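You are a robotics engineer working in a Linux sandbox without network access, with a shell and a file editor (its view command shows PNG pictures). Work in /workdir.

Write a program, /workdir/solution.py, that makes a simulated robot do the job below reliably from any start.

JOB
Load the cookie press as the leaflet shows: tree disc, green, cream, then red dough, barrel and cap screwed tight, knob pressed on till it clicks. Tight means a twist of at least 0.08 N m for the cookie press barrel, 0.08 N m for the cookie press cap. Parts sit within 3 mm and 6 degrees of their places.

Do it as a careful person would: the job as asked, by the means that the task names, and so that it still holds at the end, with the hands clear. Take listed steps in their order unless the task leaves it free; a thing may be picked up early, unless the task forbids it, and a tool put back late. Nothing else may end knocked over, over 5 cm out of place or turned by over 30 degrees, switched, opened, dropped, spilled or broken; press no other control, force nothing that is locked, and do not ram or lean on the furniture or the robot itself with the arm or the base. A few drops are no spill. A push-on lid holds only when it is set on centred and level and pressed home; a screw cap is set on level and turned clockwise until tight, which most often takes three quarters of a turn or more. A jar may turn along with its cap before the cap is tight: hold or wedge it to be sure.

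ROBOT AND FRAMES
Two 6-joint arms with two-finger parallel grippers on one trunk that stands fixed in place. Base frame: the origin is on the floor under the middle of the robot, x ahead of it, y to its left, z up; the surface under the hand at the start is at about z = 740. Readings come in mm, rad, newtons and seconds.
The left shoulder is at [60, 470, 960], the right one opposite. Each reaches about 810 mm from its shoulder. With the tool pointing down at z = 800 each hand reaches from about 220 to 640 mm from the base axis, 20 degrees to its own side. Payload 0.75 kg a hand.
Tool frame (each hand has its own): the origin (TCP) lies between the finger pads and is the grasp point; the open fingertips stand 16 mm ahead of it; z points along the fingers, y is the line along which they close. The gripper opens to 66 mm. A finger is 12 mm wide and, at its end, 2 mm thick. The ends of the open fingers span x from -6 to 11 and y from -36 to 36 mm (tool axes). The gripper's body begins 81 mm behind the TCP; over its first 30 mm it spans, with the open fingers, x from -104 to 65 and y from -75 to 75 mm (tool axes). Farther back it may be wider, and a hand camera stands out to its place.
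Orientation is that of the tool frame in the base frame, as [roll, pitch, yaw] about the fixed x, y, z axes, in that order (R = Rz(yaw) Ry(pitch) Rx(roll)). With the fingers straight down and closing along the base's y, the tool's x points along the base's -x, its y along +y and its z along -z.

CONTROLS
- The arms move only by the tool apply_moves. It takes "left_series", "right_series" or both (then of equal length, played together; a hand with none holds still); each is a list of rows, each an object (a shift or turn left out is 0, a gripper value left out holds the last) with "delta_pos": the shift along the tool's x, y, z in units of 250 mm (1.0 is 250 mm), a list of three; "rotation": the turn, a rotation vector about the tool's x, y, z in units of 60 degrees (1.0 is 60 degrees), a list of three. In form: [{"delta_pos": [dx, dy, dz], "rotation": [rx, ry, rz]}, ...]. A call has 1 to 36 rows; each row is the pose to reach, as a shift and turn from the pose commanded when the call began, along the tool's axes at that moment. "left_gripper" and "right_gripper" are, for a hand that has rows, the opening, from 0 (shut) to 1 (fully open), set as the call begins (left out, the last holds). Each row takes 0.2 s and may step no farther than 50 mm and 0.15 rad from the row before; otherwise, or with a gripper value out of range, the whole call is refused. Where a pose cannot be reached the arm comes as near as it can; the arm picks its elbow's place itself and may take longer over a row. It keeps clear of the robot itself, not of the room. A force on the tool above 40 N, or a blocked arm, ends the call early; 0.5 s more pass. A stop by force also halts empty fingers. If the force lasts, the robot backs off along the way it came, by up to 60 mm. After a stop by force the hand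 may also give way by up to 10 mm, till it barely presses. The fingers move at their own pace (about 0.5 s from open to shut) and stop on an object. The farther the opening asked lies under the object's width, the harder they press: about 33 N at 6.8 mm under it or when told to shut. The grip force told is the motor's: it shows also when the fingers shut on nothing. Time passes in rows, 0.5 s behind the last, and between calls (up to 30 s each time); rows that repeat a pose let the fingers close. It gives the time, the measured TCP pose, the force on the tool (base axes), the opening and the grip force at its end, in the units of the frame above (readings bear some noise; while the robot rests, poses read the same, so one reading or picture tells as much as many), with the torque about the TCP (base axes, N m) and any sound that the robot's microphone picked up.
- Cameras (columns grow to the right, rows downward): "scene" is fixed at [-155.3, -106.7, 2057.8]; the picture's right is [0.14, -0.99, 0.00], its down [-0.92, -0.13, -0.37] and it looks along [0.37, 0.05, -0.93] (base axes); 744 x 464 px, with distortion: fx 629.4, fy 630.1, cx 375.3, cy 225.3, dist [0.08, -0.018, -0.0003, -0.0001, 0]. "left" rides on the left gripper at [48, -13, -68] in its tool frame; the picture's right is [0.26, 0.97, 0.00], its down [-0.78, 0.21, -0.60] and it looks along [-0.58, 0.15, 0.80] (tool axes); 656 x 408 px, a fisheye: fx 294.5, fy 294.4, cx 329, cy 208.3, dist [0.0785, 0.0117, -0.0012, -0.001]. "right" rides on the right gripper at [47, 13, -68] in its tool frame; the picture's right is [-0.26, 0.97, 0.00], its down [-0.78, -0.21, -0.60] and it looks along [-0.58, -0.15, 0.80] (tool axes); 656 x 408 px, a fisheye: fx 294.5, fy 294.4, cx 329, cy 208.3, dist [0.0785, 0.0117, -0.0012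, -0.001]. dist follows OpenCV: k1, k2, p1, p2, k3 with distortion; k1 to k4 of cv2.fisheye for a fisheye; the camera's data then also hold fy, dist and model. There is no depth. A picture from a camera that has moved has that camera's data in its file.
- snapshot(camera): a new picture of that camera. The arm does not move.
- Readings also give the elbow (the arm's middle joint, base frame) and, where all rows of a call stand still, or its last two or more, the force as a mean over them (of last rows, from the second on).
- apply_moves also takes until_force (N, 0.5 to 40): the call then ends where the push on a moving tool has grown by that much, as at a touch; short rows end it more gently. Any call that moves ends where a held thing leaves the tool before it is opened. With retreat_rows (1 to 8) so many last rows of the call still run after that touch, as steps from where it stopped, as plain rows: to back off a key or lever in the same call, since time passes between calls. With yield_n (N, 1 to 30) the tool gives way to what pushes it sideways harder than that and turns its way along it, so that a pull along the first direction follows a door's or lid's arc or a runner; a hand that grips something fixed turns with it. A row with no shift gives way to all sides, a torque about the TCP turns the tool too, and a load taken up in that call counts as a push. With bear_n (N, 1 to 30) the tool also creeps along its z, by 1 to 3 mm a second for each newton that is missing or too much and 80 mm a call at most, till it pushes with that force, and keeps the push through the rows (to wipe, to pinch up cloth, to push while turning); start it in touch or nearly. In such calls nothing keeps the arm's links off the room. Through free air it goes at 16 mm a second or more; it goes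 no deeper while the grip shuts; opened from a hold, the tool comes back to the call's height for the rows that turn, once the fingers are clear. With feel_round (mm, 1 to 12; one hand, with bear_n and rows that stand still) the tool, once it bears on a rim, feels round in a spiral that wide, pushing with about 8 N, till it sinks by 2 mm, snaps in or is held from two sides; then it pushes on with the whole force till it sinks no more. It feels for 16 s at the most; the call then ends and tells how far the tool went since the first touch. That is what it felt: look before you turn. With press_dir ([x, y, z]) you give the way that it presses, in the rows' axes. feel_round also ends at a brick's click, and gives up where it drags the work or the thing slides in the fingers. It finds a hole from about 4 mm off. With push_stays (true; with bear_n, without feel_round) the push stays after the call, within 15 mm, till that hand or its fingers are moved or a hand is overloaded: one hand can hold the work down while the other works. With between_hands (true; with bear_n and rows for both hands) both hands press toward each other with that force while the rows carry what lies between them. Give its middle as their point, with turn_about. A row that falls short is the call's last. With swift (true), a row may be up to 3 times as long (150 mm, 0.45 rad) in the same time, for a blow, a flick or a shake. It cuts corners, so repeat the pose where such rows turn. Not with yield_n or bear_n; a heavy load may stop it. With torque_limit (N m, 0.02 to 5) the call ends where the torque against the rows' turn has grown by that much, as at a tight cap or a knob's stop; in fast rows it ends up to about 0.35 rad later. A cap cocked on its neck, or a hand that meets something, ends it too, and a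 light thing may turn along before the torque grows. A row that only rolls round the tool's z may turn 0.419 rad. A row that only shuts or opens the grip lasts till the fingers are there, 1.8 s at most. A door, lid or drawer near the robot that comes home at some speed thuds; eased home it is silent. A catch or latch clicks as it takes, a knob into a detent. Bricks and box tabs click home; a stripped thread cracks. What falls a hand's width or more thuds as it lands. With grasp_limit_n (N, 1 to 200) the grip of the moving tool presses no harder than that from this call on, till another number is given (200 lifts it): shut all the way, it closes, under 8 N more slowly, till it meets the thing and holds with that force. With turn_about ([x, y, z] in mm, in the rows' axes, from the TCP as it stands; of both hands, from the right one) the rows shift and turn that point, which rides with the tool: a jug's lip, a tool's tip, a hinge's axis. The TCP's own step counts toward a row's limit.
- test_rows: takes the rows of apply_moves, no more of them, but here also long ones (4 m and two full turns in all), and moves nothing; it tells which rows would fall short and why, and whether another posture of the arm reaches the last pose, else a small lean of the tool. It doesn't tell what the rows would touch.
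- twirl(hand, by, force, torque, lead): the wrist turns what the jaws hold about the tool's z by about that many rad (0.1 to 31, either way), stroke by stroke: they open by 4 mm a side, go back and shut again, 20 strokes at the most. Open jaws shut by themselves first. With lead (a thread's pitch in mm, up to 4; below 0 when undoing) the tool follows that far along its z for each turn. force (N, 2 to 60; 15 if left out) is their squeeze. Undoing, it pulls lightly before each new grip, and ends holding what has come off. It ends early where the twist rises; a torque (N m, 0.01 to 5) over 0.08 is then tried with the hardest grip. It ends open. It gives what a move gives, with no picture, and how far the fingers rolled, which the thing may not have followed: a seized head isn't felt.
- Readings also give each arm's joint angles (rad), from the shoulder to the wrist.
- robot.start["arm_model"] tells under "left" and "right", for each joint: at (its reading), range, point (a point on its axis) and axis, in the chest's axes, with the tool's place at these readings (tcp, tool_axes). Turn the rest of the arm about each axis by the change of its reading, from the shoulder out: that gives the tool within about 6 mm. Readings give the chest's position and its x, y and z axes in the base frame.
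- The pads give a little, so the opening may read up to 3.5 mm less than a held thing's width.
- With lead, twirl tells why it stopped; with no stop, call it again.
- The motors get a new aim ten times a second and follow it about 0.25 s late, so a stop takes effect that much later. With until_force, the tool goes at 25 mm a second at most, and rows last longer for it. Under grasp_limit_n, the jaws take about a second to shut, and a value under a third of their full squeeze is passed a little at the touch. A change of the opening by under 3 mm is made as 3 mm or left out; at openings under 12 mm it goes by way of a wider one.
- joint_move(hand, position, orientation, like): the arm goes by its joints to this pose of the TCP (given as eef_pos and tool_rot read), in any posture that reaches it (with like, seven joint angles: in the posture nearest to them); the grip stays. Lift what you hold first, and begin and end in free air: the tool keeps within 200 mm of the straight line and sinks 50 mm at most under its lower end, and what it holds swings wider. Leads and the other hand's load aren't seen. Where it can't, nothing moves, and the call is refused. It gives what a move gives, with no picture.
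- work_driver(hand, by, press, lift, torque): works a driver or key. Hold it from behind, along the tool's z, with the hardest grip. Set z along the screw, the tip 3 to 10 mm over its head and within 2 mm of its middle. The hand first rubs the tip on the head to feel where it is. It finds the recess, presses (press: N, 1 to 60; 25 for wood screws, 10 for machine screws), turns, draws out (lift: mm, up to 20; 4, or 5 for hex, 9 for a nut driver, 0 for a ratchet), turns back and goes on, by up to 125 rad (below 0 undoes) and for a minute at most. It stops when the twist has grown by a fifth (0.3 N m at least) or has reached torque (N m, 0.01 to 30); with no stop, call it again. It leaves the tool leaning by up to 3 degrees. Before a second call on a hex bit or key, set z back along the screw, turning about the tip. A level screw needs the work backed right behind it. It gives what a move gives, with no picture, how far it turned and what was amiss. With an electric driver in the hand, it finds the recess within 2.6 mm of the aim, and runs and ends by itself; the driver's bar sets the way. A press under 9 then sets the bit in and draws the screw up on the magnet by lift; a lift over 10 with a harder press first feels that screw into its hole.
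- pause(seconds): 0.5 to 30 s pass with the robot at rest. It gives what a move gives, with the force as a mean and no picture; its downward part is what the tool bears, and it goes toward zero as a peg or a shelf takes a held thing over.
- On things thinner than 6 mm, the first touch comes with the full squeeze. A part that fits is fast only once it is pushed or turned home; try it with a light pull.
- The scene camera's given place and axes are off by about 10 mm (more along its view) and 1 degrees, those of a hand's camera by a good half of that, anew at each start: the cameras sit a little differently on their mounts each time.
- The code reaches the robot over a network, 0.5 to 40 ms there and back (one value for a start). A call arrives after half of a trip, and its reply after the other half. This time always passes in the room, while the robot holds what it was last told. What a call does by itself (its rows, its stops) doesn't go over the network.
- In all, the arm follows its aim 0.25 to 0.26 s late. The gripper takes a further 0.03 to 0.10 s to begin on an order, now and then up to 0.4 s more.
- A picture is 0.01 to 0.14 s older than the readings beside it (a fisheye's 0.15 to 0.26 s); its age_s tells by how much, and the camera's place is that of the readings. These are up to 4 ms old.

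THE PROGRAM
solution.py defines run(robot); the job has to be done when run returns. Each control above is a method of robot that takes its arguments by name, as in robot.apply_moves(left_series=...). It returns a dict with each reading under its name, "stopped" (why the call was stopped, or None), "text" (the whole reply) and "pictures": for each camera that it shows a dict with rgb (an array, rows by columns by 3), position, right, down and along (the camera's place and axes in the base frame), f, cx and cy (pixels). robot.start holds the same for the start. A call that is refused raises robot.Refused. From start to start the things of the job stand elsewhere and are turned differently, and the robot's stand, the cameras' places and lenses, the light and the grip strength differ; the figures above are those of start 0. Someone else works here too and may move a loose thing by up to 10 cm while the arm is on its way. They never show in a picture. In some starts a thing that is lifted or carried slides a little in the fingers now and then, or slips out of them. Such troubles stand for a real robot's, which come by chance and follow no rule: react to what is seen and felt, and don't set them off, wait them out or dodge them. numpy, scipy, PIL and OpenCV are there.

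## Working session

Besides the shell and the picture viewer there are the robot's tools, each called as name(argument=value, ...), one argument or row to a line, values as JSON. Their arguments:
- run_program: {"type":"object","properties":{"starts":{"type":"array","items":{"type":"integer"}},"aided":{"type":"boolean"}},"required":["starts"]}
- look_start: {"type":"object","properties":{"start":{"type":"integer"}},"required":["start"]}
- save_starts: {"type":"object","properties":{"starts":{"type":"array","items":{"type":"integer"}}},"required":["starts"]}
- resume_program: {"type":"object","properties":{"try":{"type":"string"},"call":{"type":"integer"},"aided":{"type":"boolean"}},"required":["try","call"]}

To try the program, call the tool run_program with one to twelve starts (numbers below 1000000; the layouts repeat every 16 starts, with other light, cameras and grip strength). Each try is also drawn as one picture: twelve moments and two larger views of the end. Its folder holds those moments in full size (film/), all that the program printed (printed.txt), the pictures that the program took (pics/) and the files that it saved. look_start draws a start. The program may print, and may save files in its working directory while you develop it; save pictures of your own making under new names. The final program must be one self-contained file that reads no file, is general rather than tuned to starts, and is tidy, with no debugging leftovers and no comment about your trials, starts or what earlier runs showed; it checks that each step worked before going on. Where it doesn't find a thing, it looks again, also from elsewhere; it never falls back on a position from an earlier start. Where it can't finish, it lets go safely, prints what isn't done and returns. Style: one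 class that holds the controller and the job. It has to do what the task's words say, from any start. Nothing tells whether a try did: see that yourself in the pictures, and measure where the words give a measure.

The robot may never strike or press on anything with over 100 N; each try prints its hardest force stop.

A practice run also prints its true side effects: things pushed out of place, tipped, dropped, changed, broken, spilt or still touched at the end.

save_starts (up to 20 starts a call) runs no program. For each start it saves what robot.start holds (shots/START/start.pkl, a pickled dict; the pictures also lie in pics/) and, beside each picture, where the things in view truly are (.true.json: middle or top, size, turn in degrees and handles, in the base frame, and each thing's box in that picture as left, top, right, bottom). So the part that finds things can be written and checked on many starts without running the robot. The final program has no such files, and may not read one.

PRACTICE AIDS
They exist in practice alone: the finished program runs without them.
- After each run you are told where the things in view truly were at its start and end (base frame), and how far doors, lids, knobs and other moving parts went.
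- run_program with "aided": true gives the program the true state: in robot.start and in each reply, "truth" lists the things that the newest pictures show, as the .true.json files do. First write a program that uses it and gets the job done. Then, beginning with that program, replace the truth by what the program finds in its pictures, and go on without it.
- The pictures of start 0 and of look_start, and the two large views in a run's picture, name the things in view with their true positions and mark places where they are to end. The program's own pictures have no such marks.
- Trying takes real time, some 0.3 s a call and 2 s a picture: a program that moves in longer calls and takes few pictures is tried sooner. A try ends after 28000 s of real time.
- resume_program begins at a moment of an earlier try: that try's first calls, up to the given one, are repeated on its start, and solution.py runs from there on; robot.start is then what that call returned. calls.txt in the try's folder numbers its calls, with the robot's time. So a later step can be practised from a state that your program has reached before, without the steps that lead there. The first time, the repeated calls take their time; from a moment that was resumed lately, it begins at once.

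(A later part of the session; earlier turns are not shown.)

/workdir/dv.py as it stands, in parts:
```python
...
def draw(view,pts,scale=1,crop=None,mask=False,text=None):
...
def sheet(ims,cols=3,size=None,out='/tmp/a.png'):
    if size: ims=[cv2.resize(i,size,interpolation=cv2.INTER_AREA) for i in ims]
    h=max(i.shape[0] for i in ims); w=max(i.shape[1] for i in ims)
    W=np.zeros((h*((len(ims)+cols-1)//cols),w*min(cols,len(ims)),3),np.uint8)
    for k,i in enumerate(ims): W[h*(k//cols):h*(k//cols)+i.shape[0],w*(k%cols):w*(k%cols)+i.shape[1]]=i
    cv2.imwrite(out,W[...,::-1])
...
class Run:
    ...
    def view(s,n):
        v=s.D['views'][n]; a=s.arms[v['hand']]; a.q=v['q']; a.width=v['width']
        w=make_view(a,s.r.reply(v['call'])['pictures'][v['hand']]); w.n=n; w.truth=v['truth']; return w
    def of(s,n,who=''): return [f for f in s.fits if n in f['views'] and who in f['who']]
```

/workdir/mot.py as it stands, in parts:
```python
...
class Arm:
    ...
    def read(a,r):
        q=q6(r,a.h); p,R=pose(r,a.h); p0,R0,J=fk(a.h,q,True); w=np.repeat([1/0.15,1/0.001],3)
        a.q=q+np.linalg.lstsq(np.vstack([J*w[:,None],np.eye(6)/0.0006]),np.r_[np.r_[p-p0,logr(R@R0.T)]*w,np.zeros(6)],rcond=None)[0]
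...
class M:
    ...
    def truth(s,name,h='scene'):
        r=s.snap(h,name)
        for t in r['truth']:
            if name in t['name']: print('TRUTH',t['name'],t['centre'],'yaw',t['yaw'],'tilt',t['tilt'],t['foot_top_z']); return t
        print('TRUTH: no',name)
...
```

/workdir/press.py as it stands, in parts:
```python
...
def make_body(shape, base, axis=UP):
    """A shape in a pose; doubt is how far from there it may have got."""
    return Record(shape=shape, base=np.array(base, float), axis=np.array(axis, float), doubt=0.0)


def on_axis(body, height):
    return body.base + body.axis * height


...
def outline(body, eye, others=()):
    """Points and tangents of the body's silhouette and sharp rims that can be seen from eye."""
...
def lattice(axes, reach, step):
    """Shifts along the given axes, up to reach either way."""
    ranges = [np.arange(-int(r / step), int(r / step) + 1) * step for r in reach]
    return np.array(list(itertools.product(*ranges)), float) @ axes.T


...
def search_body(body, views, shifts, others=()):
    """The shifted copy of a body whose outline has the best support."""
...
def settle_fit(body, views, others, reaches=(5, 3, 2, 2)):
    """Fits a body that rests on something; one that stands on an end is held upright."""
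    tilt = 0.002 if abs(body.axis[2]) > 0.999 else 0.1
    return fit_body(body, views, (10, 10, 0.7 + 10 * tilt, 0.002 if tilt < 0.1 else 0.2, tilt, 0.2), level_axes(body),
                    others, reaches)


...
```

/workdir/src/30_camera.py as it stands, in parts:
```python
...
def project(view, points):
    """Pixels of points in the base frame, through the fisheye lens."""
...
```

```bash
cd /workdir && awk '$1>=314 && $1<=443' runs/044_start62/log.txt | cut -c1-150 | grep -v "ease\|TRUTH\|pick\|plan" | head -70; for s in 58 62; do grep -B18 "! enter" runs/044_start$s/log.txt | cut -c1-110 | awk '{printf "%s ", substr($0,index($0,$4))} END{print ""}'; done
```

```text
 314  612.9  > fit_dough green
 314  612.9    > move_press 
 316  616.4        = refit foot [v80] -> [335.6  54.5 750.5] t0.1 m0.54 
 318  619.0        = refit foot [v81] 4.00 -> [335.6  53.7 749.9] t0.1 m0.48 
 321  623.6        = grip left 0 200  w 43.9 z 867.5
 323  625.7      > put left hop(left g19 lean20 -> [333.3 -65.4 750. ] t0.0)
 326  629.9           truth in hand [37.8  0.9 97.4] tilt 1 w 43.9
 326  629.9        = gauge left [v82]  [ 43.2   0.4 106.7] lean23.7 mid [15.3  0.1 43.1] m0.39
 330  636.1        = grip left 66  w 65.9 z 868.1
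 331  637.4    > inspect right
 334  648.7      = refit foot [v83] 14.00 -> [322.9 -68.1 749.8] t0.0 m0.43 
 336  650.3      = refit foot [v83,v84] 1.00 -> [322.9 -68.1 749.8] t0.1 m0.39 
 338  651.8      = refit foot [v83,v84,v85] 1.00 -> [323.8 -68.8 747.8] t0.3 m0.39 
 340  655.4      = refit green [v86] -> [ 480.3 -222.6  750.8] t0.0 m0.74 
 342  658.0      = refit green [v87] 4.00 -> [ 480.  -223.2  751.3] t0.0 m0.75 
 345  664.2      = grip right 0 5  w 31.7 z 784.8
 347  666.2    > present right [324.4 -68.5 886.8]
 349  670.4         truth in hand [ 1.8  0.1 19.9] tilt 0 w 31.3
 351  672.8         truth in hand [ 1.3  0.2 19.9] tilt 0 w 31.3
 351  672.8      = gauge right [v88,v89]  [ 2.4  0.3 36.1] lean1.7 mid [ 2.   0.3 22.1] m0.38
 351  672.8      = refit foot [v89] -> [324.6 -68.6 747.2] t0.3 m0.40 
 351  672.8    = present  -> [[324.4 -68.5 886.8],.] 
 351  672.8    > enter right [324.4 -68.5 886.8] . 6
 365  704.9      = sink right 880.82 0.00 -> -0.38 
 368  707.9    HEARD heard: thud
 368  707.9    = grip right 62  w 62.3 z 909.2
 369  708.9    > inspect right
 371  710.6      = refit foot [v90] 14.00 -> [322.8 -67.9 747.7] t0.3 m0.41 
 373  712.0      = refit foot [v90,v91] 1.00 -> [323.7 -67.7 747.3] t0.3 m0.39 
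 375  713.5      = refit foot [v90,v91,v92] 1.00 -> [325.8 -68.1 745.3] t0.2 m0.44 
 375  713.5    = in_mouth green -> False 
 375  713.5    = seated green -> True 
 375  713.5  > fit_dough cream
 375  713.5    > move_press 
 377  720.2      = refit cream [v93] -> [ 417.9 -179.8  750.2] t0.0 m0.77 
 379  722.8      = refit cream [v94] 4.00 -> [ 417.9 -179.9  750.7] t0.0 m0.74 
 382  729.0      = grip right 0 5  w 31.7 z 782.9
 384  731.0    > present right [325.3 -67.9 884.3]
 386  738.4         truth in hand [-1.1  0.4 22. ] tilt 1 w 31.3
 388  740.8         truth in hand [-0.8 -0.2 22.7] tilt 1 w 31.3
 388  740.8      = gauge right [v95,v96]  [-1.   0.  38.9] lean0.4 mid [-1.1  0.  24.9] m0.42
 388  740.8      = refit foot [v96] -> [324.6 -68.8 744.9] t0.2 m0.53 
 388  740.8    = present  -> [[325.3 -67.9 884.3],.] 
 388  740.8    > enter right [325.3 -67.9 884.3] . 6
 392  749.5      = sink right 878.32 0.00 -> 2.96 
 395  752.9    = grip right 62  w 62.3 z 905.3
 396  753.8    > inspect right
 398  755.6      = refit foot [v97] 14.00 -> [325.8 -65.7 744. ] t0.3 m0.46 
 400  757.0      = refit foot [v97,v98] 1.00 -> [326.2 -67.5 746.1] t0.6 m0.52 
 402  758.5      = refit foot [v97,v98,v99] 1.00 -> [326.4 -67.5 746.2] t0.6 m0.54 
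 402  758.5    = in_mouth cream -> False 
 402  758.5    = seated cream -> True 
 402  758.5  > fit_dough red
 402  758.5    > move_press 
 404  763.3      = refit red [v100] -> [ 281.6 -169.   748.3] t26.6 m0.78 
 406  765.9      = refit red [v101] 4.00 -> [ 282.  -169.   747.7] t28.0 m0.70 
 409  772.1      = grip right 0 5  w 31.3 z 770.1
 411  774.1    > put right hop(right g16 lean-20 -> [ 333.7 -335.4  750. ] t0.0)
 414  779.2         truth in hand [ 1.7  1.8 13.7] tilt 1 w 31.3
 414  779.2      = gauge right [v102]  [-2.8 -0.4 31.9] lean-14.4 mid [ 0.7 -0.5 18.3] m0.25
 418  784.4      = grip right 62  w 62.3 z 780.2
 421  787.7      = refit red [v103] -> [ 332.6 -335.1  750. ] t0.0 m0.82 
 423  790.3      = refit red [v104] 4.00 -> [ 331.5 -335.5  750.1] t0.0 m0.79 
 426  796.7      = grip right 0 5  w 30.2 z 782.1
 428  798.8    > present right [325.1 -67.8 885.2]
 430  803.7         truth in hand [ 0.  -0.5 18.6] tilt 0 w 30.2
 432  806.1         truth in hand [-0.1 -0.1 18.8] tilt 0 w 30.2
 432  806.1      = gauge right [v105,v106]  [ 0.2  0.3 35.3] lean1.2 mid [-0.1  0.3 21.3] m0.36
 432  806.1      = refit foot [v106] -> [325.7 -67.4 746.2] t0.6 m0.52 
 432  806.1    = present  -> [[325.1 -67.8 885.2],.] 
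present  -> [[388.5 169.6 776.3],.]  enter left [388.5 169.6 776.3] . 6 [ 1.2 -0.3 -1.8] [ 0.9 -0.9  1. ] [-1.8  2.2 -1. ] [-0.8 -0.5  1.6] [ 0.6  0.3 -0.4] [-0.1 -1.   1.2] [ 0.2  0.4 -0.3] [-0.2 -0.9  0.3] [-0.1 -0.1  0.5] [-0.4  0.4  1. ] [ 0.7  0.1 -0.3] [ 0.5 -1.   0.9] [ 1.3 -0.2  0.1] [-0.6 -0.3  0.1] [-1.2 -0.3  1.1] [-0.4  0.6 -1.1] enter left [388.5 169.6 776.3] . 6 Trouble("the arm doesn't come to rest over the press") 
present  -> [[333.7  50.1 779.2],.]  enter left [333.7  50.1 779.2] . 6 [-2.1 -1.2 -6.7] [2.5 1.4 0.5] [ 0.3  0.5 -0.2] [-0.4  0.3  1.4] [-2.   0.4  2.1] [0.2 0.1 2.6] [1.1 0.  1.4] [ 0.7 -1.4  0.3] [ 0.2  0.7 -2.5] [-0.1  0.8  1.1] [ 0.2 -0.4  0.8] [ 0.5  0.8 -0.1] [ 0.4  1.8 -1.6] [-0.1 -0.6  3.1] [-1.  -0.6 -0.2] [-1.  -1.4  0.3] enter left [333.7  50.1 779.2] . 6 Trouble("the arm doesn't come to rest over the press") 
```

```bash
cd /workdir && cat > tools/doughs.py <<'E'
import re,sys,glob
for f in sorted(glob.glob(sys.argv[1]+'/log.txt')):
    L=[l[12:].strip() for l in open(f).read().splitlines()]; cur=None; last=None
    for t in L:
        if t.startswith('> fit_'): cur=t.split()[-1]; on=False
        if t.startswith('= refit foot'):
            v=[float(x) for x in re.search(r'-> \[(.*?)\]',t)[1].split()]
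            if on and not ent: d=[round(a-b,1) for a,b in zip(v,last)]; out+=' shift%s z%.1f'%(d,last[2])
            elif not on or ent: last=v
        if cur in sys.argv[2:]:
            if t.startswith('> present'): on=True; ent=False; out='%s %s'%(f.split('/')[-2],cur); n=0
            if not on: continue
            if t.startswith('truth in hand') and not ent: th=t[14:]
            if t.startswith('= gauge') and not ent: out+=' '+t[t.index('lean'):]+' true '+th
            if t.startswith('> enter'): ent=True
            if t.startswith('ease') and ent: n+=1
            if t.startswith('= sink'): out+=' (%d)%s'%(n,t.split('->')[1].strip()[:4]); n=0
            if t.startswith('= grip') and ent: out+=' rel %.1f %s'%(float(t.split()[-1])-last[2]-139,t.split()[-3])
            if t.startswith('TRUTH '+cur) and ent: out+=' =>'+t[t.index('->')+2:].split(']')[0].split()[-1]; print(re.sub(r' +',' ',out)); on=False
E
python3 tools/doughs.py 'runs/04[14]_*' green cream red
```

```text
041_start48 green lean0.8 mid [ 0.1 0.3 19.9] m0.33 true [ 1.6 0.4 17.7] tilt 0 w 31.5 shift[-0.9, -0.9, 0.1] z750.1 (6)2.42 rel 19.5 61.5 =>778.
041_start53 green lean0.5 mid [ 0.8 0.3 21.1] m0.35 true [ 0.8 -1.4 19.7] tilt 0 w 31.4 shift[-0.3, -0.1, 0.9] z750.9 (9)1.65 rel 17.9 62.4 =>778.
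041_start53 cream lean0.6 mid [ 0.7 0.2 21.6] m0.35 true [ 0.6 -1.5 20.6] tilt 0 w 31.4 shift[-0.3, -0.1, 0.6] z751.3 (3)-0.6 rel 20.8 62.3 =>806.
041_start53 red lean0.4 mid [-0.3 0.3 22.4] m0.36 true [-0.6 -1.4 20.6] tilt 0 w 31.9 shift[-0.4, -0.3, -1.1] z751.6 (6)-0.4 rel 19.8 61.9 =>834.
041_start55 green lean0.2 mid [-0.4 0.3 20.5] m0.43 true [ 0.2 0.7 20.2] tilt 0 w 31.3 shift[-0.2, -0.3, 0.2] z750.9 (4)1.06 rel 18.3 62.4 =>778.
041_start55 cream lean-0.3 mid [ 0.5 0.3 19.6] m0.40 true [ 1. 0.4 19.3] tilt 0 w 31.3 shift[0.0, 0.2, 0.6] z750.4 (4)1.02 rel 18.4 62.1 =>806.
041_start55 red lean0.8 mid [ 2.9 0.3 20. ] m0.44 true [ 3.5 0.3 20.1] tilt 1 w 31.3 shift[-0.3, -0.1, -0.2] z751.2 (1)6.61 (1)2.99 rel 17.9 62.4 =>834.
041_start56 green lean0.3 mid [ 0.7 0.3 22.1] m0.36 true [ 2.3 -1.1 20.6] tilt 0 w 31.6 shift[-0.3, 0.0, 0.2] z749.7 (5)0.66 rel 19.4 61.6 =>778.
041_start56 cream lean0.2 mid [-0.8 0.3 21.6] m0.34 true [ 1.2 -1.1 19.8] tilt 0 w 31.3 shift[-0.6, -0.1, 0.0] z749.8 (6)-0.2 rel 21.2 62.4 =>806.
041_start56 red lean1.2 mid [ 0.3 0.3 20.8] m0.39 true [ 1.1 -1. 19.4] tilt 0 w 31.3 shift[-0.6, -0.9, -0.2] z748.2 (3)-0.5 rel 19.3 62.4 =>834.
044_start48 green lean1.4 mid [-1.1 0.3 23.1] m0.34 true [ 1.5 1. 19.8] tilt 1 w 30.8 shift[-1.2, -1.5, 0.0] z750.7 (1)6.27 (1)4.19 (1)0.86 rel 18.0 61.8 =>778.
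044_start48 cream lean1.4 mid [ 1.5 0.3 21.4] m0.36 true [ 2.8 1.2 19.1] tilt 1 w 31.6 shift[-1.8, -2.0, -0.2] z751.7 (4)0.01 rel 21.8 61.5 =>893.
044_start48 red lean0.7 mid [ 0.1 0.1 25.9] m0.39 true [ 2.1 0.4 23. ] tilt 0 w 31.3 shift[-0.8, -0.8, 0.0] z751.7 (6)0.86 rel 18.1 62.4 =>834.
044_start57 green lean0.4 mid [-0.8 0.4 21. ] m0.36 true [ 0.7 -1. 18.8] tilt 1 w 31.6 shift[-1.6, -1.7, -0.7] z750.7 (10)4.39 (9)3.62 (10)2.07 rel 20.7 61.7 =>778.
044_start57 cream lean0.1 mid [-2.4 0.2 22.4] m0.36 true [-0.5 -1.1 20.3] tilt 0 w 31.3 shift[-1.5, -1.3, -0.3] z751.0 (6)4.79 (5)1.31 rel 22.6 62.2 =>893.
044_start57 red lean1.2 mid [ 0.5 0.4 20.6] m0.34 true [ 1.4 -1. 19.4] tilt 0 w 30.9 shift[-1.3, -1.6, 0.0] z750.6 (3)0.75 rel 22.4 61.9 =>893.
044_start58 green lean1.2 mid [ 0.9 0.3 22.1] m0.36 true [ 2.8 2.5 19.6] tilt 0 w 31.1 shift[0.3, 0.6, -0.1] z749.4 (7)2.40 rel 19.6 62.3 =>778.
044_start58 cream lean0.7 mid [-2.1 0.4 22.3] m0.33 true [-1. 2.1 19.7] tilt 1 w 31.5 shift[0.3, -0.3, 0.3] z749.6 (5)1.18 rel 16.7 62.3 =>806.
044_start58 red lean0.2 mid [-1. 0.3 24. ] m0.36 true [ 0.8 1.8 21. ] tilt 1 w 31.1 shift[-0.4, -0.5, 0.0] z749.3 (10)2.93 rel 18.0 62.3 =>834.
044_start59 green lean0.5 mid [-0.6 0.3 18.8] m0.36 true [ 0.6 -0.8 16.9] tilt 1 w 30.3 shift[-1.2, -0.8, 0.4] z751.2 (6)2.21 rel 17.7 61.4 =>778.
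044_start59 cream lean2.5 mid [ 2.3 0.2 21.3] m0.41 true [ 3.1 0.1 20.8] tilt 0 w 31.1 shift[-1.4, -1.0, 0.9] z751.1 (4)1.19 rel 18.6 62.2 =>806.
044_start59 red lean2.1 mid [ 3.9 0.1 20.9] m0.44 true [ 4.3 -0.8 20.2] tilt 1 w 31.4 shift[-1.1, -1.1, -0.5] z751.7 (13)1.65 rel 18.1 61.4 =>834.
044_start60 green lean0.3 mid [-0.7 0.2 18.4] m0.43 true [-1.2 0.7 17.9] tilt 0 w 32.0 shift[-0.7, -1.1, 0.5] z750.5 =>764.
044_start61 green lean0.7 mid [ 0.7 0.4 22.3] m0.36 true [ 1.7 -0.9 20.9] tilt 0 w 31.4 shift[-1.6, -1.3, 0.0] z751.0 (11)2.43 rel 22.8 61.4 =>893.
044_start62 green lean1.7 mid [ 2. 0.3 22.1] m0.38 true [ 1.3 0.2 19.9] tilt 0 w 31.3 shift[0.8, 0.2, -0.6] z747.8 (13)-0.3 rel 22.4 62.3 =>778.
044_start62 cream lean0.4 mid [-1.1 0. 24.9] m0.42 true [-0.8 -0.2 22.7] tilt 1 w 31.3 shift[-1.2, -0.7, -0.4] z745.3 (3)2.96 rel 21.0 62.3 =>806.
044_start62 red lean1.2 mid [-0.1 0.3 21.3] m0.36 true [-0.1 -0.1 18.8] tilt 0 w 30.2 shift[-0.7, 0.1, 0.0] z746.2 (4)-0.9 rel 18.6 34.9 =>886.
044_start63 green lean-0.2 mid [-1.4 0.2 21.1] m0.33 true [ 0.7 -0.4 18.7] tilt 0 w 30.4 shift[-1.5, -1.3, -1.5] z750.3 (8)1.19 rel 20.7 61.7 =>893.
044_start63 cream lean1.3 mid [ 1.5 0.5 19.5] m0.39 true [ 2.4 -0.4 18.5] tilt 0 w 31.3 shift[-1.3, -0.8, -0.5] z749.6 (4)1.40 rel 17.6 62.4 =>806.
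044_start63 red lean1.0 mid [-2.3 0.3 24.4] m0.34 true [-0.9 0.5 22.4] tilt 179 w 31.1 shift[-1.7, -2.1, 0.1] z749.0 (4)2.17 rel 21.5 61.9 =>894.
```

```bash
cd /workdir && cat > /tmp/t19.py <<'E'
from dv import *
R=Run(sys.argv[1]); ims=[]
for n in map(int,sys.argv[2:]):
    v=R.view(n); F=[f for f in R.of(n) if f['result'].shape.kind in('press','foot')]
    b=F[-1]['result']; P=[outline(b,v.eye)[0]]
    c=project(v,on_axis(b,100)[None])[0]
    ims.append(np.vstack([draw(v,Q,3,crop=(c[0],max(c[1],90),180,180),text='v%d %s %.2f'%(n,b.base,F[-1]['match'])) for Q in (P,[])]))
sheet(ims,4)
E
./py /tmp/t19.py runs/044_start62 83 84 85 92; cat src/30_camera.py | sed -n 50,175p
```

```text
def sample(image, pixels):
    flat = pixels.reshape(-1, 2).astype(np.float32)
    padded = np.vstack([flat, np.zeros((-len(flat) % 256 + 256, 2), np.float32)]).reshape(-1, 256, 2)
    values = cv2.remap(image, padded, None, cv2.INTER_LINEAR)
    return values.reshape(-1, *image.shape[2:])[:len(flat)].reshape(pixels.shape[:-1] + image.shape[2:])


def across(view, points, tangents):
    """Pixels of outline points, and the direction across the outline there."""
    pixels = project(view, points)
    along = unit(project(view, points + tangents * 0.1) - pixels)
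    return pixels, np.stack([-along[..., 1], along[..., 0]], -1)


def find_edges(view, points, tangents, reach, board=False, masked=True):
    """Looks across an outline for the nearest clear edge; for the board, for the end of the blue."""
    pixels, normals = across(view, points, tangents)
    height, width = view.free.shape
    seen = sample(view.free, pixels) > 0 if masked else (abs(pixels - view.c) < [width / 2 - 12, height / 2 - 12]).all(1)
    points, pixels, normals = points[seen], pixels[seen], normals[seen]
    steps = np.arange(-reach - 1.5, reach + 1.6, 0.5)
    lines = pixels[:, None] + steps[:, None] * normals[:, None]
    colours = sample(view.image, lines)
    change = (colours[:, 4:] - colours[:, :-4]) / 2
    if board:
        slope = np.maximum(change[..., 0] - change[..., 2], 0) * (sample(view.free, lines[:, 2:-2]) > 0)
    else:
        slope = norm(change)
    peak = (slope[:, 1:-1] >= slope[:, :-2]) & (slope[:, 1:-1] >= slope[:, 2:])
    merit = peak * slope[:, 1:-1] ** (2 if board else 0.5) * np.exp(-0.5 * (steps[3:-3] / (0.6 * reach)) ** 2)
    best = merit.argmax(1)
    a, b, c = (slope[np.arange(len(best)), best + i] for i in range(3))
    strength = np.where(merit.max(1, initial=0) > 0, b, 0)
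    slopes = np.stack([((project(view, points + step) - pixels) * normals).sum(1) for step in np.eye(3) * 0.01], 1) * 100
    return Record(points=points, slopes=slopes, weight=strength ** 2 / (strength ** 2 + (100 if board else 16)),
                  offset=steps[best + 3] + 0.25 * (a - c) / np.minimum(a - 2 * b + c, -1e-6))


def edge_support(view, points, tangents, shifts, masked=True):
    """For each shift of an outline: the summed evidence of edges along it, and how many points are in view."""
    if view.edges is None:
        gx, gy = (cv2.Sobel(view.image, cv2.CV_32F, *order) / 8 for order in ((1, 0), (0, 1)))
        view.edges = cv2.GaussianBlur(np.stack([(gx * gx - gy * gy).sum(2), 2 * (gx * gy).sum(2)], -1), (0, 0), 0.8)
    normals = across(view, points, tangents)[1]
    pixels = project(view, points + shifts[:, None])
    doubled = np.c_[normals[:, 0] ** 2 - normals[:, 1] ** 2, 2 * normals[:, 0] * normals[:, 1]]
    energy = (sample(view.edges, pixels) * doubled).sum(2)
    size = np.sqrt(abs(energy))
    seen = sample(view.free, pixels) > 0 if masked else np.ones(energy.shape, bool)
    return (np.where(energy > 0, 1, -0.5) * size / (size + 6) * seen).sum(1), seen.sum(1)


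def lattice(axes, reach, step):
    """Shifts along the given axes, up to reach either way."""
    ranges = [np.arange(-int(r / step), int(r / step) + 1) * step for r in reach]
    return np.array(list(itertools.product(*ranges)), float) @ axes.T


def robust_step(rows, offsets, weights, scale, stiffness, drift):
    """Least-squares step that plays down outliers; a prior of that stiffness pulls the drift back."""
    step = np.zeros(rows.shape[1])
    for width in (3 * scale, 1.5 * scale, scale, scale):
        w = weights / (1 + ((offsets - rows @ step) / width) ** 2) / scale ** 2
        step = np.linalg.solve(rows.T @ (rows * w[:, None]) + np.diag(stiffness), rows.T @ (w * offsets) - stiffness * drift)
    return step


def fit_body(body, views, spread, axes=np.eye(3), others=(), reaches=(5, 3, 2, 2)):
    """Moves a body onto its edges. The spread of three shifts and three turns along axes says how freely."""
    body, drift, stiffness = make_body(body.shape, body.base, body.axis), np.zeros(6), 1 / np.array(spread, float) ** 2
    for reach in reaches:
        centre = middle(body)
        found = [find_edges(view, *outline(body, view.eye, others), reach) for view in views]
        rows = np.vstack([np.hstack([f.slopes @ axes, np.cross(f.points - centre, f.slopes) @ axes]) for f in found])
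        offsets, weights = np.concatenate([f.offset for f in found]), np.concatenate([f.weight for f in found])
        step = robust_step(rows, offsets, weights * 0.3, 0.3 * reach, stiffness, drift)
        drift += step
        body.axis = rot(axes @ step[3:]) @ body.axis
        body.base = centre + axes @ step[:3] - body.axis * body.shape.height / 2
    body.match = (weights * np.exp(-0.5 * ((offsets - rows @ step) / 0.7) ** 2)).sum() / (len(offsets) + 10)
    return body


def search_body(body, views, shifts, others=()):
    """The shifted copy of a body whose outline has the best support."""
    outlines, merit = [[v[::2] for v in outline(body, view.eye, others)] for view in views], []
    for some in np.array_split(shifts, len(shifts) // 2000 + 1):
        support, count = np.sum([edge_support(view, *points, some) for view, points in zip(views, outlines)], 0)
        merit = np.r_[merit, support / (count + 20)]
    best = make_body(body.shape, body.base + shifts[merit.argmax()], body.axis)
    best.support = merit.max()
    return best


# ---------------------------------------------------------------- calibration

# Expected size of the errors: joint offsets, sag, shift of the shoulder, shift and turn of the camera.
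MODEL_SPREAD = np.array([0.04, 0.04, 0.04, 0.07, 0.05, 0.07] + [0.015] * 3 + [3.0] * 3 + [5.0] * 3 + [0.015] * 3)


def blueness(image):
    return (image[..., 2] - image[..., 0]) / (image[..., 2] + image[..., 0] + 100)


def find_board(views):
    """Rough place of the board as (x, y, yaw): where its rectangle covers the most blue."""
    grid = np.stack(np.meshgrid(np.arange(0, 1000, 10.0), np.arange(-800, 800, 10.0), BOARD_Z, indexing="ij"), -1)[:, :, 0]
    votes = np.zeros(grid.shape[:2], np.float32)
    for view in views:
        pixels = project(view, grid)
        votes += np.where(blueness(sample(view.image, pixels)) > 0.06, 1, -1) * sample(view.free, pixels)
    cover = cv2.blur(np.sign(votes), (81, 33), borderType=cv2.BORDER_CONSTANT)
    return np.r_[grid[np.unravel_index(cover.argmax(), cover.shape)][:2], 0.0]


def finger_edges(view):
    p, axes = tool_pose(view.arm, view.q)
    points, tangents = finger_outline(view.width)
    return points @ axes.T + p, tangents @ axes.T


def find_mount(arm, views):
    """Shifts the camera on its mount until the fingers' edges fall where the pictures show them."""
    shifts = lattice(np.eye(3), (11, 11, 15), 1.0)
```

View /tmp/a.png

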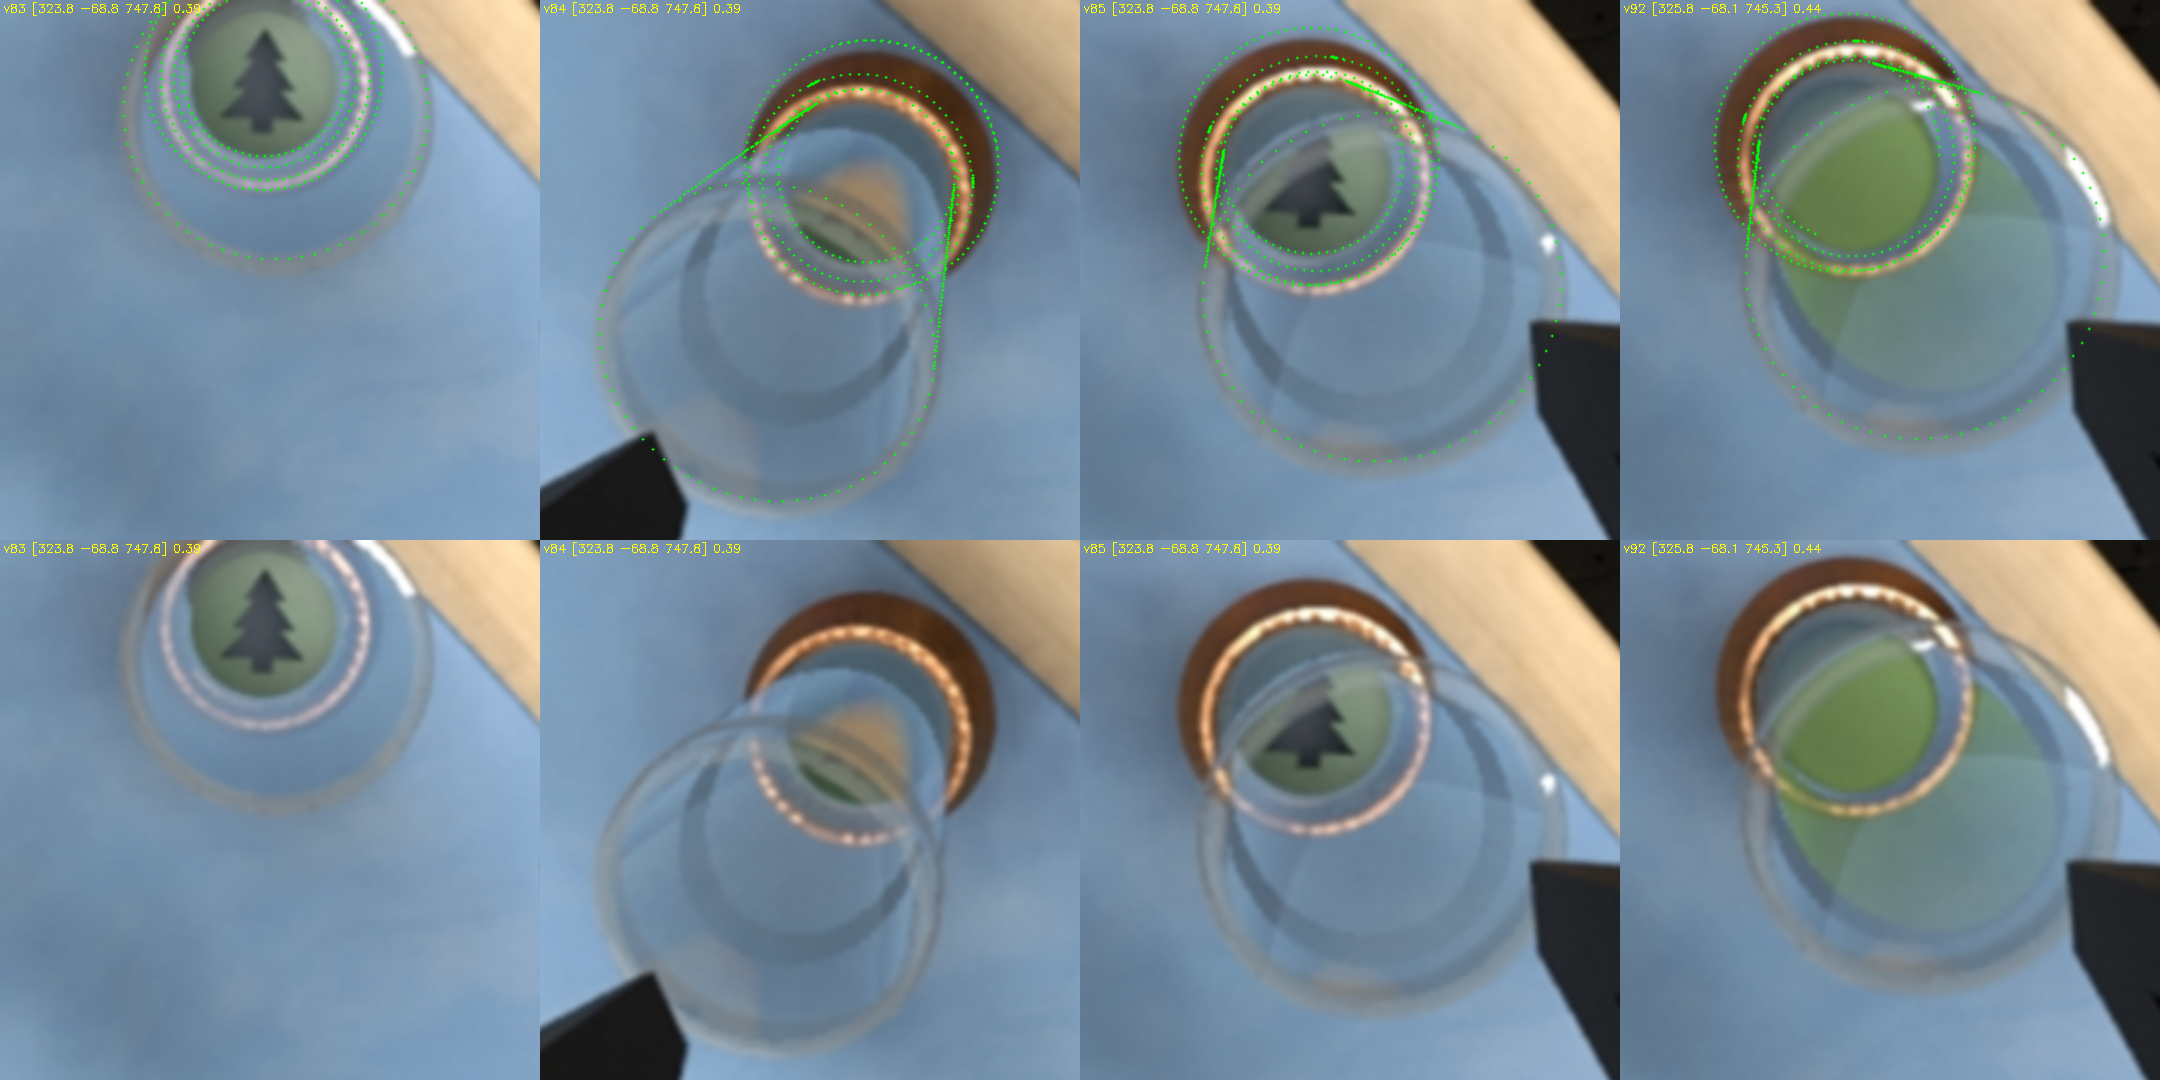

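```bash
cd /workdir && cat > /tmp/t20.py <<'E'
from dv import *
import copy
def shape_for(old,inner):
    s=Record(**vars(old))
    if inner and old.kind=='press':
        r=s.rims.copy(); r[(r[:,0]==20)&(r[:,1]==139),7]=1; s.rims=r
    return s
out=[]
for d in sorted(glob.glob('runs/04[14]_start*'))[int(sys.argv[1])::2]:
    R=Run(d); print(d)
    for f in R.fits:
        if f['who']=='settle_fit/refit' and len(f['views'])==3 and f['result'].shape.kind in('press','foot') and f['result'].shape.height<210:
            V=[R.view(n) for n in f['views']]; t=V[0].truth.get('foot'); 
            if not t or t['centre'][2]!=764: continue
            res=[f['result']]; res[0].match=f['match']
            for inner in (0,1):
                b=make_body(shape_for(f['result'].shape,inner),np.r_[f['result'].base[:2]+[3.1,-2.2],750])
                b=search_body(b,V,lattice(np.eye(3),(8,8,0),1.0),f['others']); b=settle_fit(b,V,f['others'],(4,3,2,2)); res.append(b)
            h=min(res[0].shape.height,139)
            print(' v%-3d h%3d true %s'%(V[0].n,res[0].shape.height,np.array(t['centre'][:2],int)),' | '.join('%s t%.1f m%.2f'%(on_axis(b,h)-np.r_[t['centre'][:2],750+h],np.degrees(np.arccos(b.axis[2])),b.match) for b in res),flush=True)
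E
(timeout 560 ./py /tmp/t20.py 0 > /tmp/o0 2>&1 & timeout 560 ./py /tmp/t20.py 1 > /tmp/o1 2>&1; wait); cat /tmp/o0 /tmp/o1 | grep -v " h 28"
```

```text
runs/041_start48
 v63  h139 true [295 -38] [ 1.7 -4.8  0.1] t0.5 m0.55 | [ 2.  -4.7  0.7] t0.3 m0.54 | [ 2.4 -4.9  1. ] t0.2 m0.55
 v70  h139 true [295 -38] [ 2.1 -4.9  1.4] t0.3 m0.60 | [ 2.5 -4.6  0.7] t0.1 m0.59 | [ 2.4 -4.8  0.9] t0.2 m0.58
 v93  h139 true [295 -38] [ 1.6 -5.2 -0.2] t0.6 m0.56 | [ 2.3 -4.5  0.9] t0.1 m0.58 | [ 2.4 -4.7  1. ] t0.2 m0.57
 v116 h139 true [295 -38] [ 2.1 -4.9  1.3] t0.3 m0.61 | [ 2.4 -4.6  0.8] t0.1 m0.61 | [ 2.4 -4.8  0.8] t0.2 m0.59
 v139 h139 true [295 -38] [ 1.7 -5.3  0.5] t0.5 m0.56 | [ 2.4 -4.6  0.9] t0.1 m0.57 | [ 2.4 -4.8  0.9] t0.1 m0.56
 v162 h139 true [295 -38] [ 1.6 -4.7 -0.2] t0.6 m0.58 | [ 2.1 -4.8  1.2] t0.3 m0.58 | [ 2.5 -4.7  1. ] t0.2 m0.58
 v185 h139 true [295 -38] [ 2.  -4.9  1.3] t0.3 m0.58 | [ 2.  -4.6  0.7] t0.2 m0.58 | [ 2.4 -4.9  1.1] t0.2 m0.57
 v208 h139 true [295 -38] [ 2.2 -5.   1.5] t0.2 m0.58 | [ 2.5 -4.9  1. ] t0.2 m0.59 | [ 2.6 -4.9  0.9] t0.2 m0.59
runs/041_start55
 v60  h139 true [314 -79] [-5.4 -2.4  0.9] t0.7 m0.56 | [-5.1 -1.8  1.1] t0.4 m0.56 | [-4.9 -1.8  1.8] t0.3 m0.55
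 v67  h139 true [314 -79] [-5.7 -3.   0.4] t1.0 m0.54 | [-5.1 -2.   0.6] t0.4 m0.56 | [-4.5 -1.9  1.6] t0.2 m0.55
 v74  h139 true [314 -79] [-6.5 -3.5  1.1] t1.4 m0.54 | [-5.  -2.   0.5] t0.4 m0.58 | [-4.9 -1.9  1.2] t0.3 m0.54
 v81  h139 true [314 -79] [-6.7 -4.2  1.3] t1.6 m0.53 | [-5.  -2.1  0. ] t0.4 m0.57 | [-4.7 -2.3  1.9] t0.3 m0.56
 v88  h198 true [315 -80] [-7.  -3.2 -0.3] t1.5 m0.60 | [-5.5 -1.3  0.7] t0.3 m0.58 | [-4.9 -1.3  0.7] t0.2 m0.56
 v95  h198 true [312 -88] [-4.8 -1.9  1.9] t0.5 m0.65 | [-4.6 -1.5  1.1] t0.2 m0.64 | [-4.6 -1.5  1.1] t0.2 m0.64
runs/044_start48
 v72  h139 true [296 -37] [ 2.7 -3.8  0.7] t0.2 m0.59 | [ 2.5 -3.8  0.7] t0.2 m0.59 | [ 2.6 -3.9  0.8] t0.2 m0.58
 v79  h139 true [296 -37] [ 2.1 -4.4  1.7] t0.3 m0.56 | [ 1.8 -4.   0.3] t0.3 m0.57 | [ 2.6 -4.2  0.9] t0.1 m0.56
 v86  h139 true [295 -37] [ 2.8 -4.6  1.7] t0.4 m0.53 | [ 2.6 -4.7  0.2] t0.5 m0.52 | [ 2.8 -4.6  0.8] t0.4 m0.50
 v89  h139 true [296 -37] [ 2.  -4.7  1.6] t0.4 m0.58 | [ 2.4 -3.9  0.7] t0.0 m0.59 | [ 2.5 -4.1  0.8] t0.1 m0.59
 v96  h139 true [296 -37] [ 2.1 -4.6  1.7] t0.4 m0.61 | [ 2.3 -3.9  0.6] t0.1 m0.62 | [ 2.5 -4.1  0.8] t0.1 m0.61
 v103 h198 true [296 -37] [ 2.  -4.2  2.2] t0.4 m0.65 | [ 2.1 -4.1  1.2] t0.3 m0.67 | [ 2.4 -4.   1. ] t0.2 m0.66
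 v110 h198 true [292 -46] [ 2.6 -4.1  1.2] t0.3 m0.71 | [ 2.7 -3.9  0.6] t0.2 m0.70 | [ 2.7 -3.9  0.6] t0.2 m0.70
runs/044_start58
 v127 h139 true [ 416 -134] [ 2.  -5.7 -0.6] t0.4 m0.55 | [ 2.2 -5.8 -0.4] t0.3 m0.55 | [ 2.2 -6.  -0.3] t0.3 m0.55
 v134 h139 true [ 416 -134] [ 1.5 -6.1 -0.4] t0.3 m0.59 | [ 1.7 -6.1 -0.5] t0.2 m0.59 | [ 1.8 -6.2 -0.5] t0.2 m0.58
 v141 h139 true [ 416 -134] [ 1.1 -6.3 -0.7] t0.7 m0.57 | [ 1.9 -6.1 -0.3] t0.2 m0.58 | [ 2.  -6.2 -0.2] t0.3 m0.57
 v151 h139 true [ 416 -134] [ 1.4 -6.6  0.6] t0.6 m0.61 | [ 1.7 -6.3 -0. ] t0.3 m0.60 | [ 1.8 -6.4 -0.1] t0.3 m0.60
 v161 h198 true [ 416 -134] [ 1.3 -6.8  0.9] t0.6 m0.62 | [ 1.9 -6.4  0.2] t0.2 m0.61 | [ 2.  -6.5 -0.2] t0.2 m0.62
 v171 h198 true [ 416 -149] [ 0.8 -6.  -0.4] t0.4 m0.66 | [ 0.9 -6.  -0.4] t0.3 m0.65 | [ 0.9 -6.  -0.4] t0.3 m0.65
 v183 h198 true [ 416 -149] [ 1.  -6.1 -0.2] t0.4 m0.68 | [ 1.  -6.  -0.3] t0.3 m0.68 | [ 1.  -6.  -0.3] t0.3 m0.68
runs/044_start60
 v92  h139 true [344 -19] [-6.6 -2.8  0.5] t0.3 m0.58 | [-6.8 -2.4  0.4] t0.2 m0.58 | [-6.7 -2.7  0.5] t0.3 m0.53
 v118 h139 true [344 -19] [-6.7 -2.7  0.7] t0.3 m0.55 | [-6.6 -2.1  0.6] t0.1 m0.54 | [-6.5 -2.2  0.7] t0.1 m0.50
 v127 h139 true [344 -19] [-6.7 -3.1  1. ] t0.5 m0.55 | [-6.5 -2.2  0.7] t0.1 m0.54 | [-6.7 -2.6  0.8] t0.2 m0.50
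 v136 h139 true [344 -19] [-6.9 -2.7  0.4] t0.4 m0.59 | [-6.8 -1.8  0.2] t0.1 m0.59 | [-6.8 -1.8  0.2] t0.1 m0.54
runs/044_start62
 v83  h139 true [325 -67] [-0.6 -1.5 -2.2] t0.3 m0.39 | [ 0.8 -0.6 -0.1] t0.2 m0.57 | [ 0.4 -0.5  0.1] t0.3 m0.56
 v90  h139 true [325 -67] [ 0.3 -0.9 -4.7] t0.2 m0.44 | [ 0.7 -0.8  0.1] t0.2 m0.60 | [ 0.4 -0.8  0. ] t0.3 m0.58
 v97  h139 true [325 -67] [ 0.1 -0.8 -3.8] t0.6 m0.54 | [ 0.8 -0.8  0.1] t0.2 m0.56 | [ 0.6 -0.7  0. ] t0.2 m0.57
runs/041_start53
 v59  h139 true [ 373 -214] [1.1 1.7 0.9] t0.5 m0.50 | [2.  2.  0.8] t0.0 m0.53 | [1.9 2.1 0.8] t0.1 m0.52
 v66  h139 true [ 373 -214] [1.2 1.5 1.3] t0.3 m0.51 | [1.3 1.7 1.1] t0.2 m0.52 | [1.5 1.7 0.8] t0.1 m0.51
 v73  h139 true [ 373 -214] [1.1 1.1 1.6] t0.4 m0.52 | [1.4 1.2 1.2] t0.3 m0.51 | [1.6 1.6 0.8] t0.2 m0.51
 v80  h139 true [ 373 -214] [1.  1.3 1.7] t0.4 m0.54 | [1.3 1.4 1.3] t0.2 m0.54 | [1.4 1.4 0.9] t0.2 m0.55
 v90  h198 true [ 373 -214] [1.  1.4 2.1] t0.4 m0.54 | [1.5 1.5 1.2] t0.2 m0.54 | [1.6 1.6 0.8] t0.1 m0.55
 v99  h198 true [ 373 -214] [1.1 1.4 1.9] t0.4 m0.52 | [1.4 1.5 1.2] t0.2 m0.51 | [1.6 1.6 0.9] t0.1 m0.52
 v106 h198 true [ 370 -215] [2.  1.4 0.7] t0.3 m0.65 | [2.1 1.4 0.5] t0.2 m0.64 | [2.1 1.4 0.5] t0.2 m0.64
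runs/041_start56
 v62  h139 true [288 -98] [ 4.1 -1.3 -0.3] t0.5 m0.55 | [ 4.4 -1.   0.8] t0.4 m0.59 | [ 4.7 -1.   0.8] t0.3 m0.57
 v69  h139 true [288 -98] [ 3.7 -1.6 -0.2] t0.7 m0.60 | [ 4.  -1.3  0.3] t0.5 m0.59 | [ 4.3 -1.2  1.1] t0.4 m0.58
 v76  h139 true [288 -98] [ 3.8 -1.7 -1.8] t0.7 m0.57 | [ 3.9 -1.6 -0.5] t0.5 m0.56 | [ 4.2 -1.5  1.1] t0.4 m0.57
 v83  h139 true [288 -98] [ 3.8 -2.  -2.5] t0.7 m0.64 | [ 4.1 -1.8  0.5] t0.5 m0.61 | [ 4.3 -1.6  1. ] t0.4 m0.60
 v90  h198 true [288 -98] [ 2.6 -3.1 -1.9] t1.3 m0.61 | [ 3.7 -2.1  1.2] t0.5 m0.57 | [ 4.  -1.9  1.3] t0.4 m0.58
 v97  h198 true [ 285 -102] [ 4.3 -1.4  0.8] t0.4 m0.68 | [ 5.3 -1.1 -1.4] t0.1 m0.59 | [ 5.3 -1.1 -1.4] t0.1 m0.59
runs/044_start57
 v62  h139 true [ 411 -107] [9.6 6.5 0.7] t0.4 m0.54 | [9.6 6.6 0.7] t0.3 m0.54 | [9.7 6.4 0.7] t0.4 m0.54
 v69  h139 true [ 411 -106] [9.3 5.3 1. ] t0.5 m0.53 | [9.6 5.7 0.7] t0.3 m0.53 | [9.6 5.6 0.5] t0.3 m0.51
 v76  h139 true [ 411 -107] [8.7 6.  0.6] t0.8 m0.50 | [9.5 6.6 0.8] t0.4 m0.50 | [9.4 6.6 0.5] t0.4 m0.48
 v79  h139 true [ 411 -107] [8.5 5.8 0.6] t0.8 m0.59 | [9.4 6.6 0.8] t0.3 m0.58 | [9.5 6.4 0.6] t0.3 m0.58
 v86  h139 true [ 411 -107] [ 8.4  5.4 -0.3] t0.8 m0.56 | [9.3 6.  0.7] t0.3 m0.53 | [ 9.2  5.9 -0.7] t0.3 m0.51
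 v89  h139 true [ 411 -107] [8.5 5.7 1.1] t0.8 m0.60 | [9.3 6.3 1. ] t0.4 m0.61 | [9.3 6.2 0.7] t0.4 m0.60
 v96  h198 true [ 411 -107] [7.6 4.  0.3] t1.0 m0.39 | [8.8 4.8 0.4] t0.2 m0.39 | [8.8 4.7 0.5] t0.3 m0.40
 v103 h198 true [ 406 -104] [10.4  7.3  0.6] t0.6 m0.55 | [10.7  7.4  0.1] t0.3 m0.52 | [10.7  7.4  0.1] t0.3 m0.52
runs/044_start59
 v45  h139 true [ 420 -180] [3.4 2.2 1.2] t0.2 m0.55 | [3.4 2.2 1.1] t0.2 m0.55 | [3.3 2.  1.2] t0.2 m0.55
 v52  h139 true [ 420 -180] [3.1 2.3 1.1] t0.3 m0.57 | [3.2 2.3 1. ] t0.2 m0.57 | [3.2 2.2 0.8] t0.2 m0.56
 v59  h139 true [ 420 -180] [2.9 2.2 1.7] t0.4 m0.53 | [3.2 2.2 1.4] t0.3 m0.53 | [3.3 2.1 1.1] t0.2 m0.53
 v66  h139 true [ 420 -180] [2.7 2.2 2.1] t0.5 m0.59 | [3.  2.2 1.7] t0.3 m0.59 | [3.  2.1 1.4] t0.3 m0.58
 v73  h198 true [ 420 -180] [2.6 2.  2.9] t0.5 m0.61 | [3.4 2.2 1.1] t0.1 m0.60 | [3.3 2.2 0.9] t0.1 m0.61
 v83  h198 true [ 417 -168] [3.1 1.5 1.5] t0.5 m0.69 | [ 4.   1.5 -0.9] t0.1 m0.63 | [ 4.   1.5 -0.9] t0.1 m0.63
 v92  h198 true [ 417 -168] [3.2 1.4 1.4] t0.5 m0.70 | [3.4 1.4 1. ] t0.3 m0.69 | [3.4 1.4 1. ] t0.3 m0.69
runs/044_start61
 v114 h139 true [ 401 -121] [-1.1 -3.   1. ] t0.4 m0.56 | [-0.9 -2.9  0.9] t0.3 m0.56 | [-1.  -3.   0.7] t0.4 m0.55
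runs/044_start63
 v51  h139 true [ 348 -219] [0.1 3.1 0.3] t0.4 m0.57 | [0.2 2.8 0.8] t0.3 m0.57 | [0.3 2.8 0.7] t0.2 m0.57
 v61  h139 true [ 348 -219] [-0.4  2.6 -0.5] t0.5 m0.43 | [-0.3  2.4  0.2] t0.3 m0.42 | [-0.2  2.4  0.1] t0.3 m0.41
 v64  h139 true [ 348 -219] [-0.2  2.9 -0.4] t0.6 m0.58 | [0.3 2.5 0.8] t0.3 m0.58 | [0.3 2.4 0.8] t0.3 m0.57
 v71  h139 true [ 348 -219] [-0.7  2.8 -1. ] t0.7 m0.57 | [ 0.   2.9 -0.1] t0.4 m0.60 | [0.3 2.4 0.7] t0.2 m0.58
 v84  h139 true [ 348 -220] [-0.6  2.7 -0.6] t0.6 m0.53 | [-0.3  3.  -0.1] t0.4 m0.52 | [-0.1  2.8  0.9] t0.4 m0.49
 v87  h139 true [ 348 -220] [-0.2  2.8  1. ] t0.4 m0.63 | [-0.   2.9  0.8] t0.3 m0.63 | [0.  2.8 0.6] t0.2 m0.63
 v97  h198 true [ 347 -220] [0.7 3.3 1. ] t0.5 m0.63 | [1.1 2.9 1. ] t0.2 m0.61 | [1.3 3.  0.5] t0.2 m0.62
 v107 h198 true [ 341 -223] [0.  2.8 0.8] t0.4 m0.70 | [0.1 2.8 0.6] t0.3 m0.70 | [0.1 2.8 0.6] t0.3 m0.70
 v132 h198 true [ 341 -223] [ 7.  11.9  2.2] t0.2 m0.23 | [ 1.5  3.1 -0. ] t0.3 m0.36 | [ 1.5  3.1 -0. ] t0.3 m0.36
```

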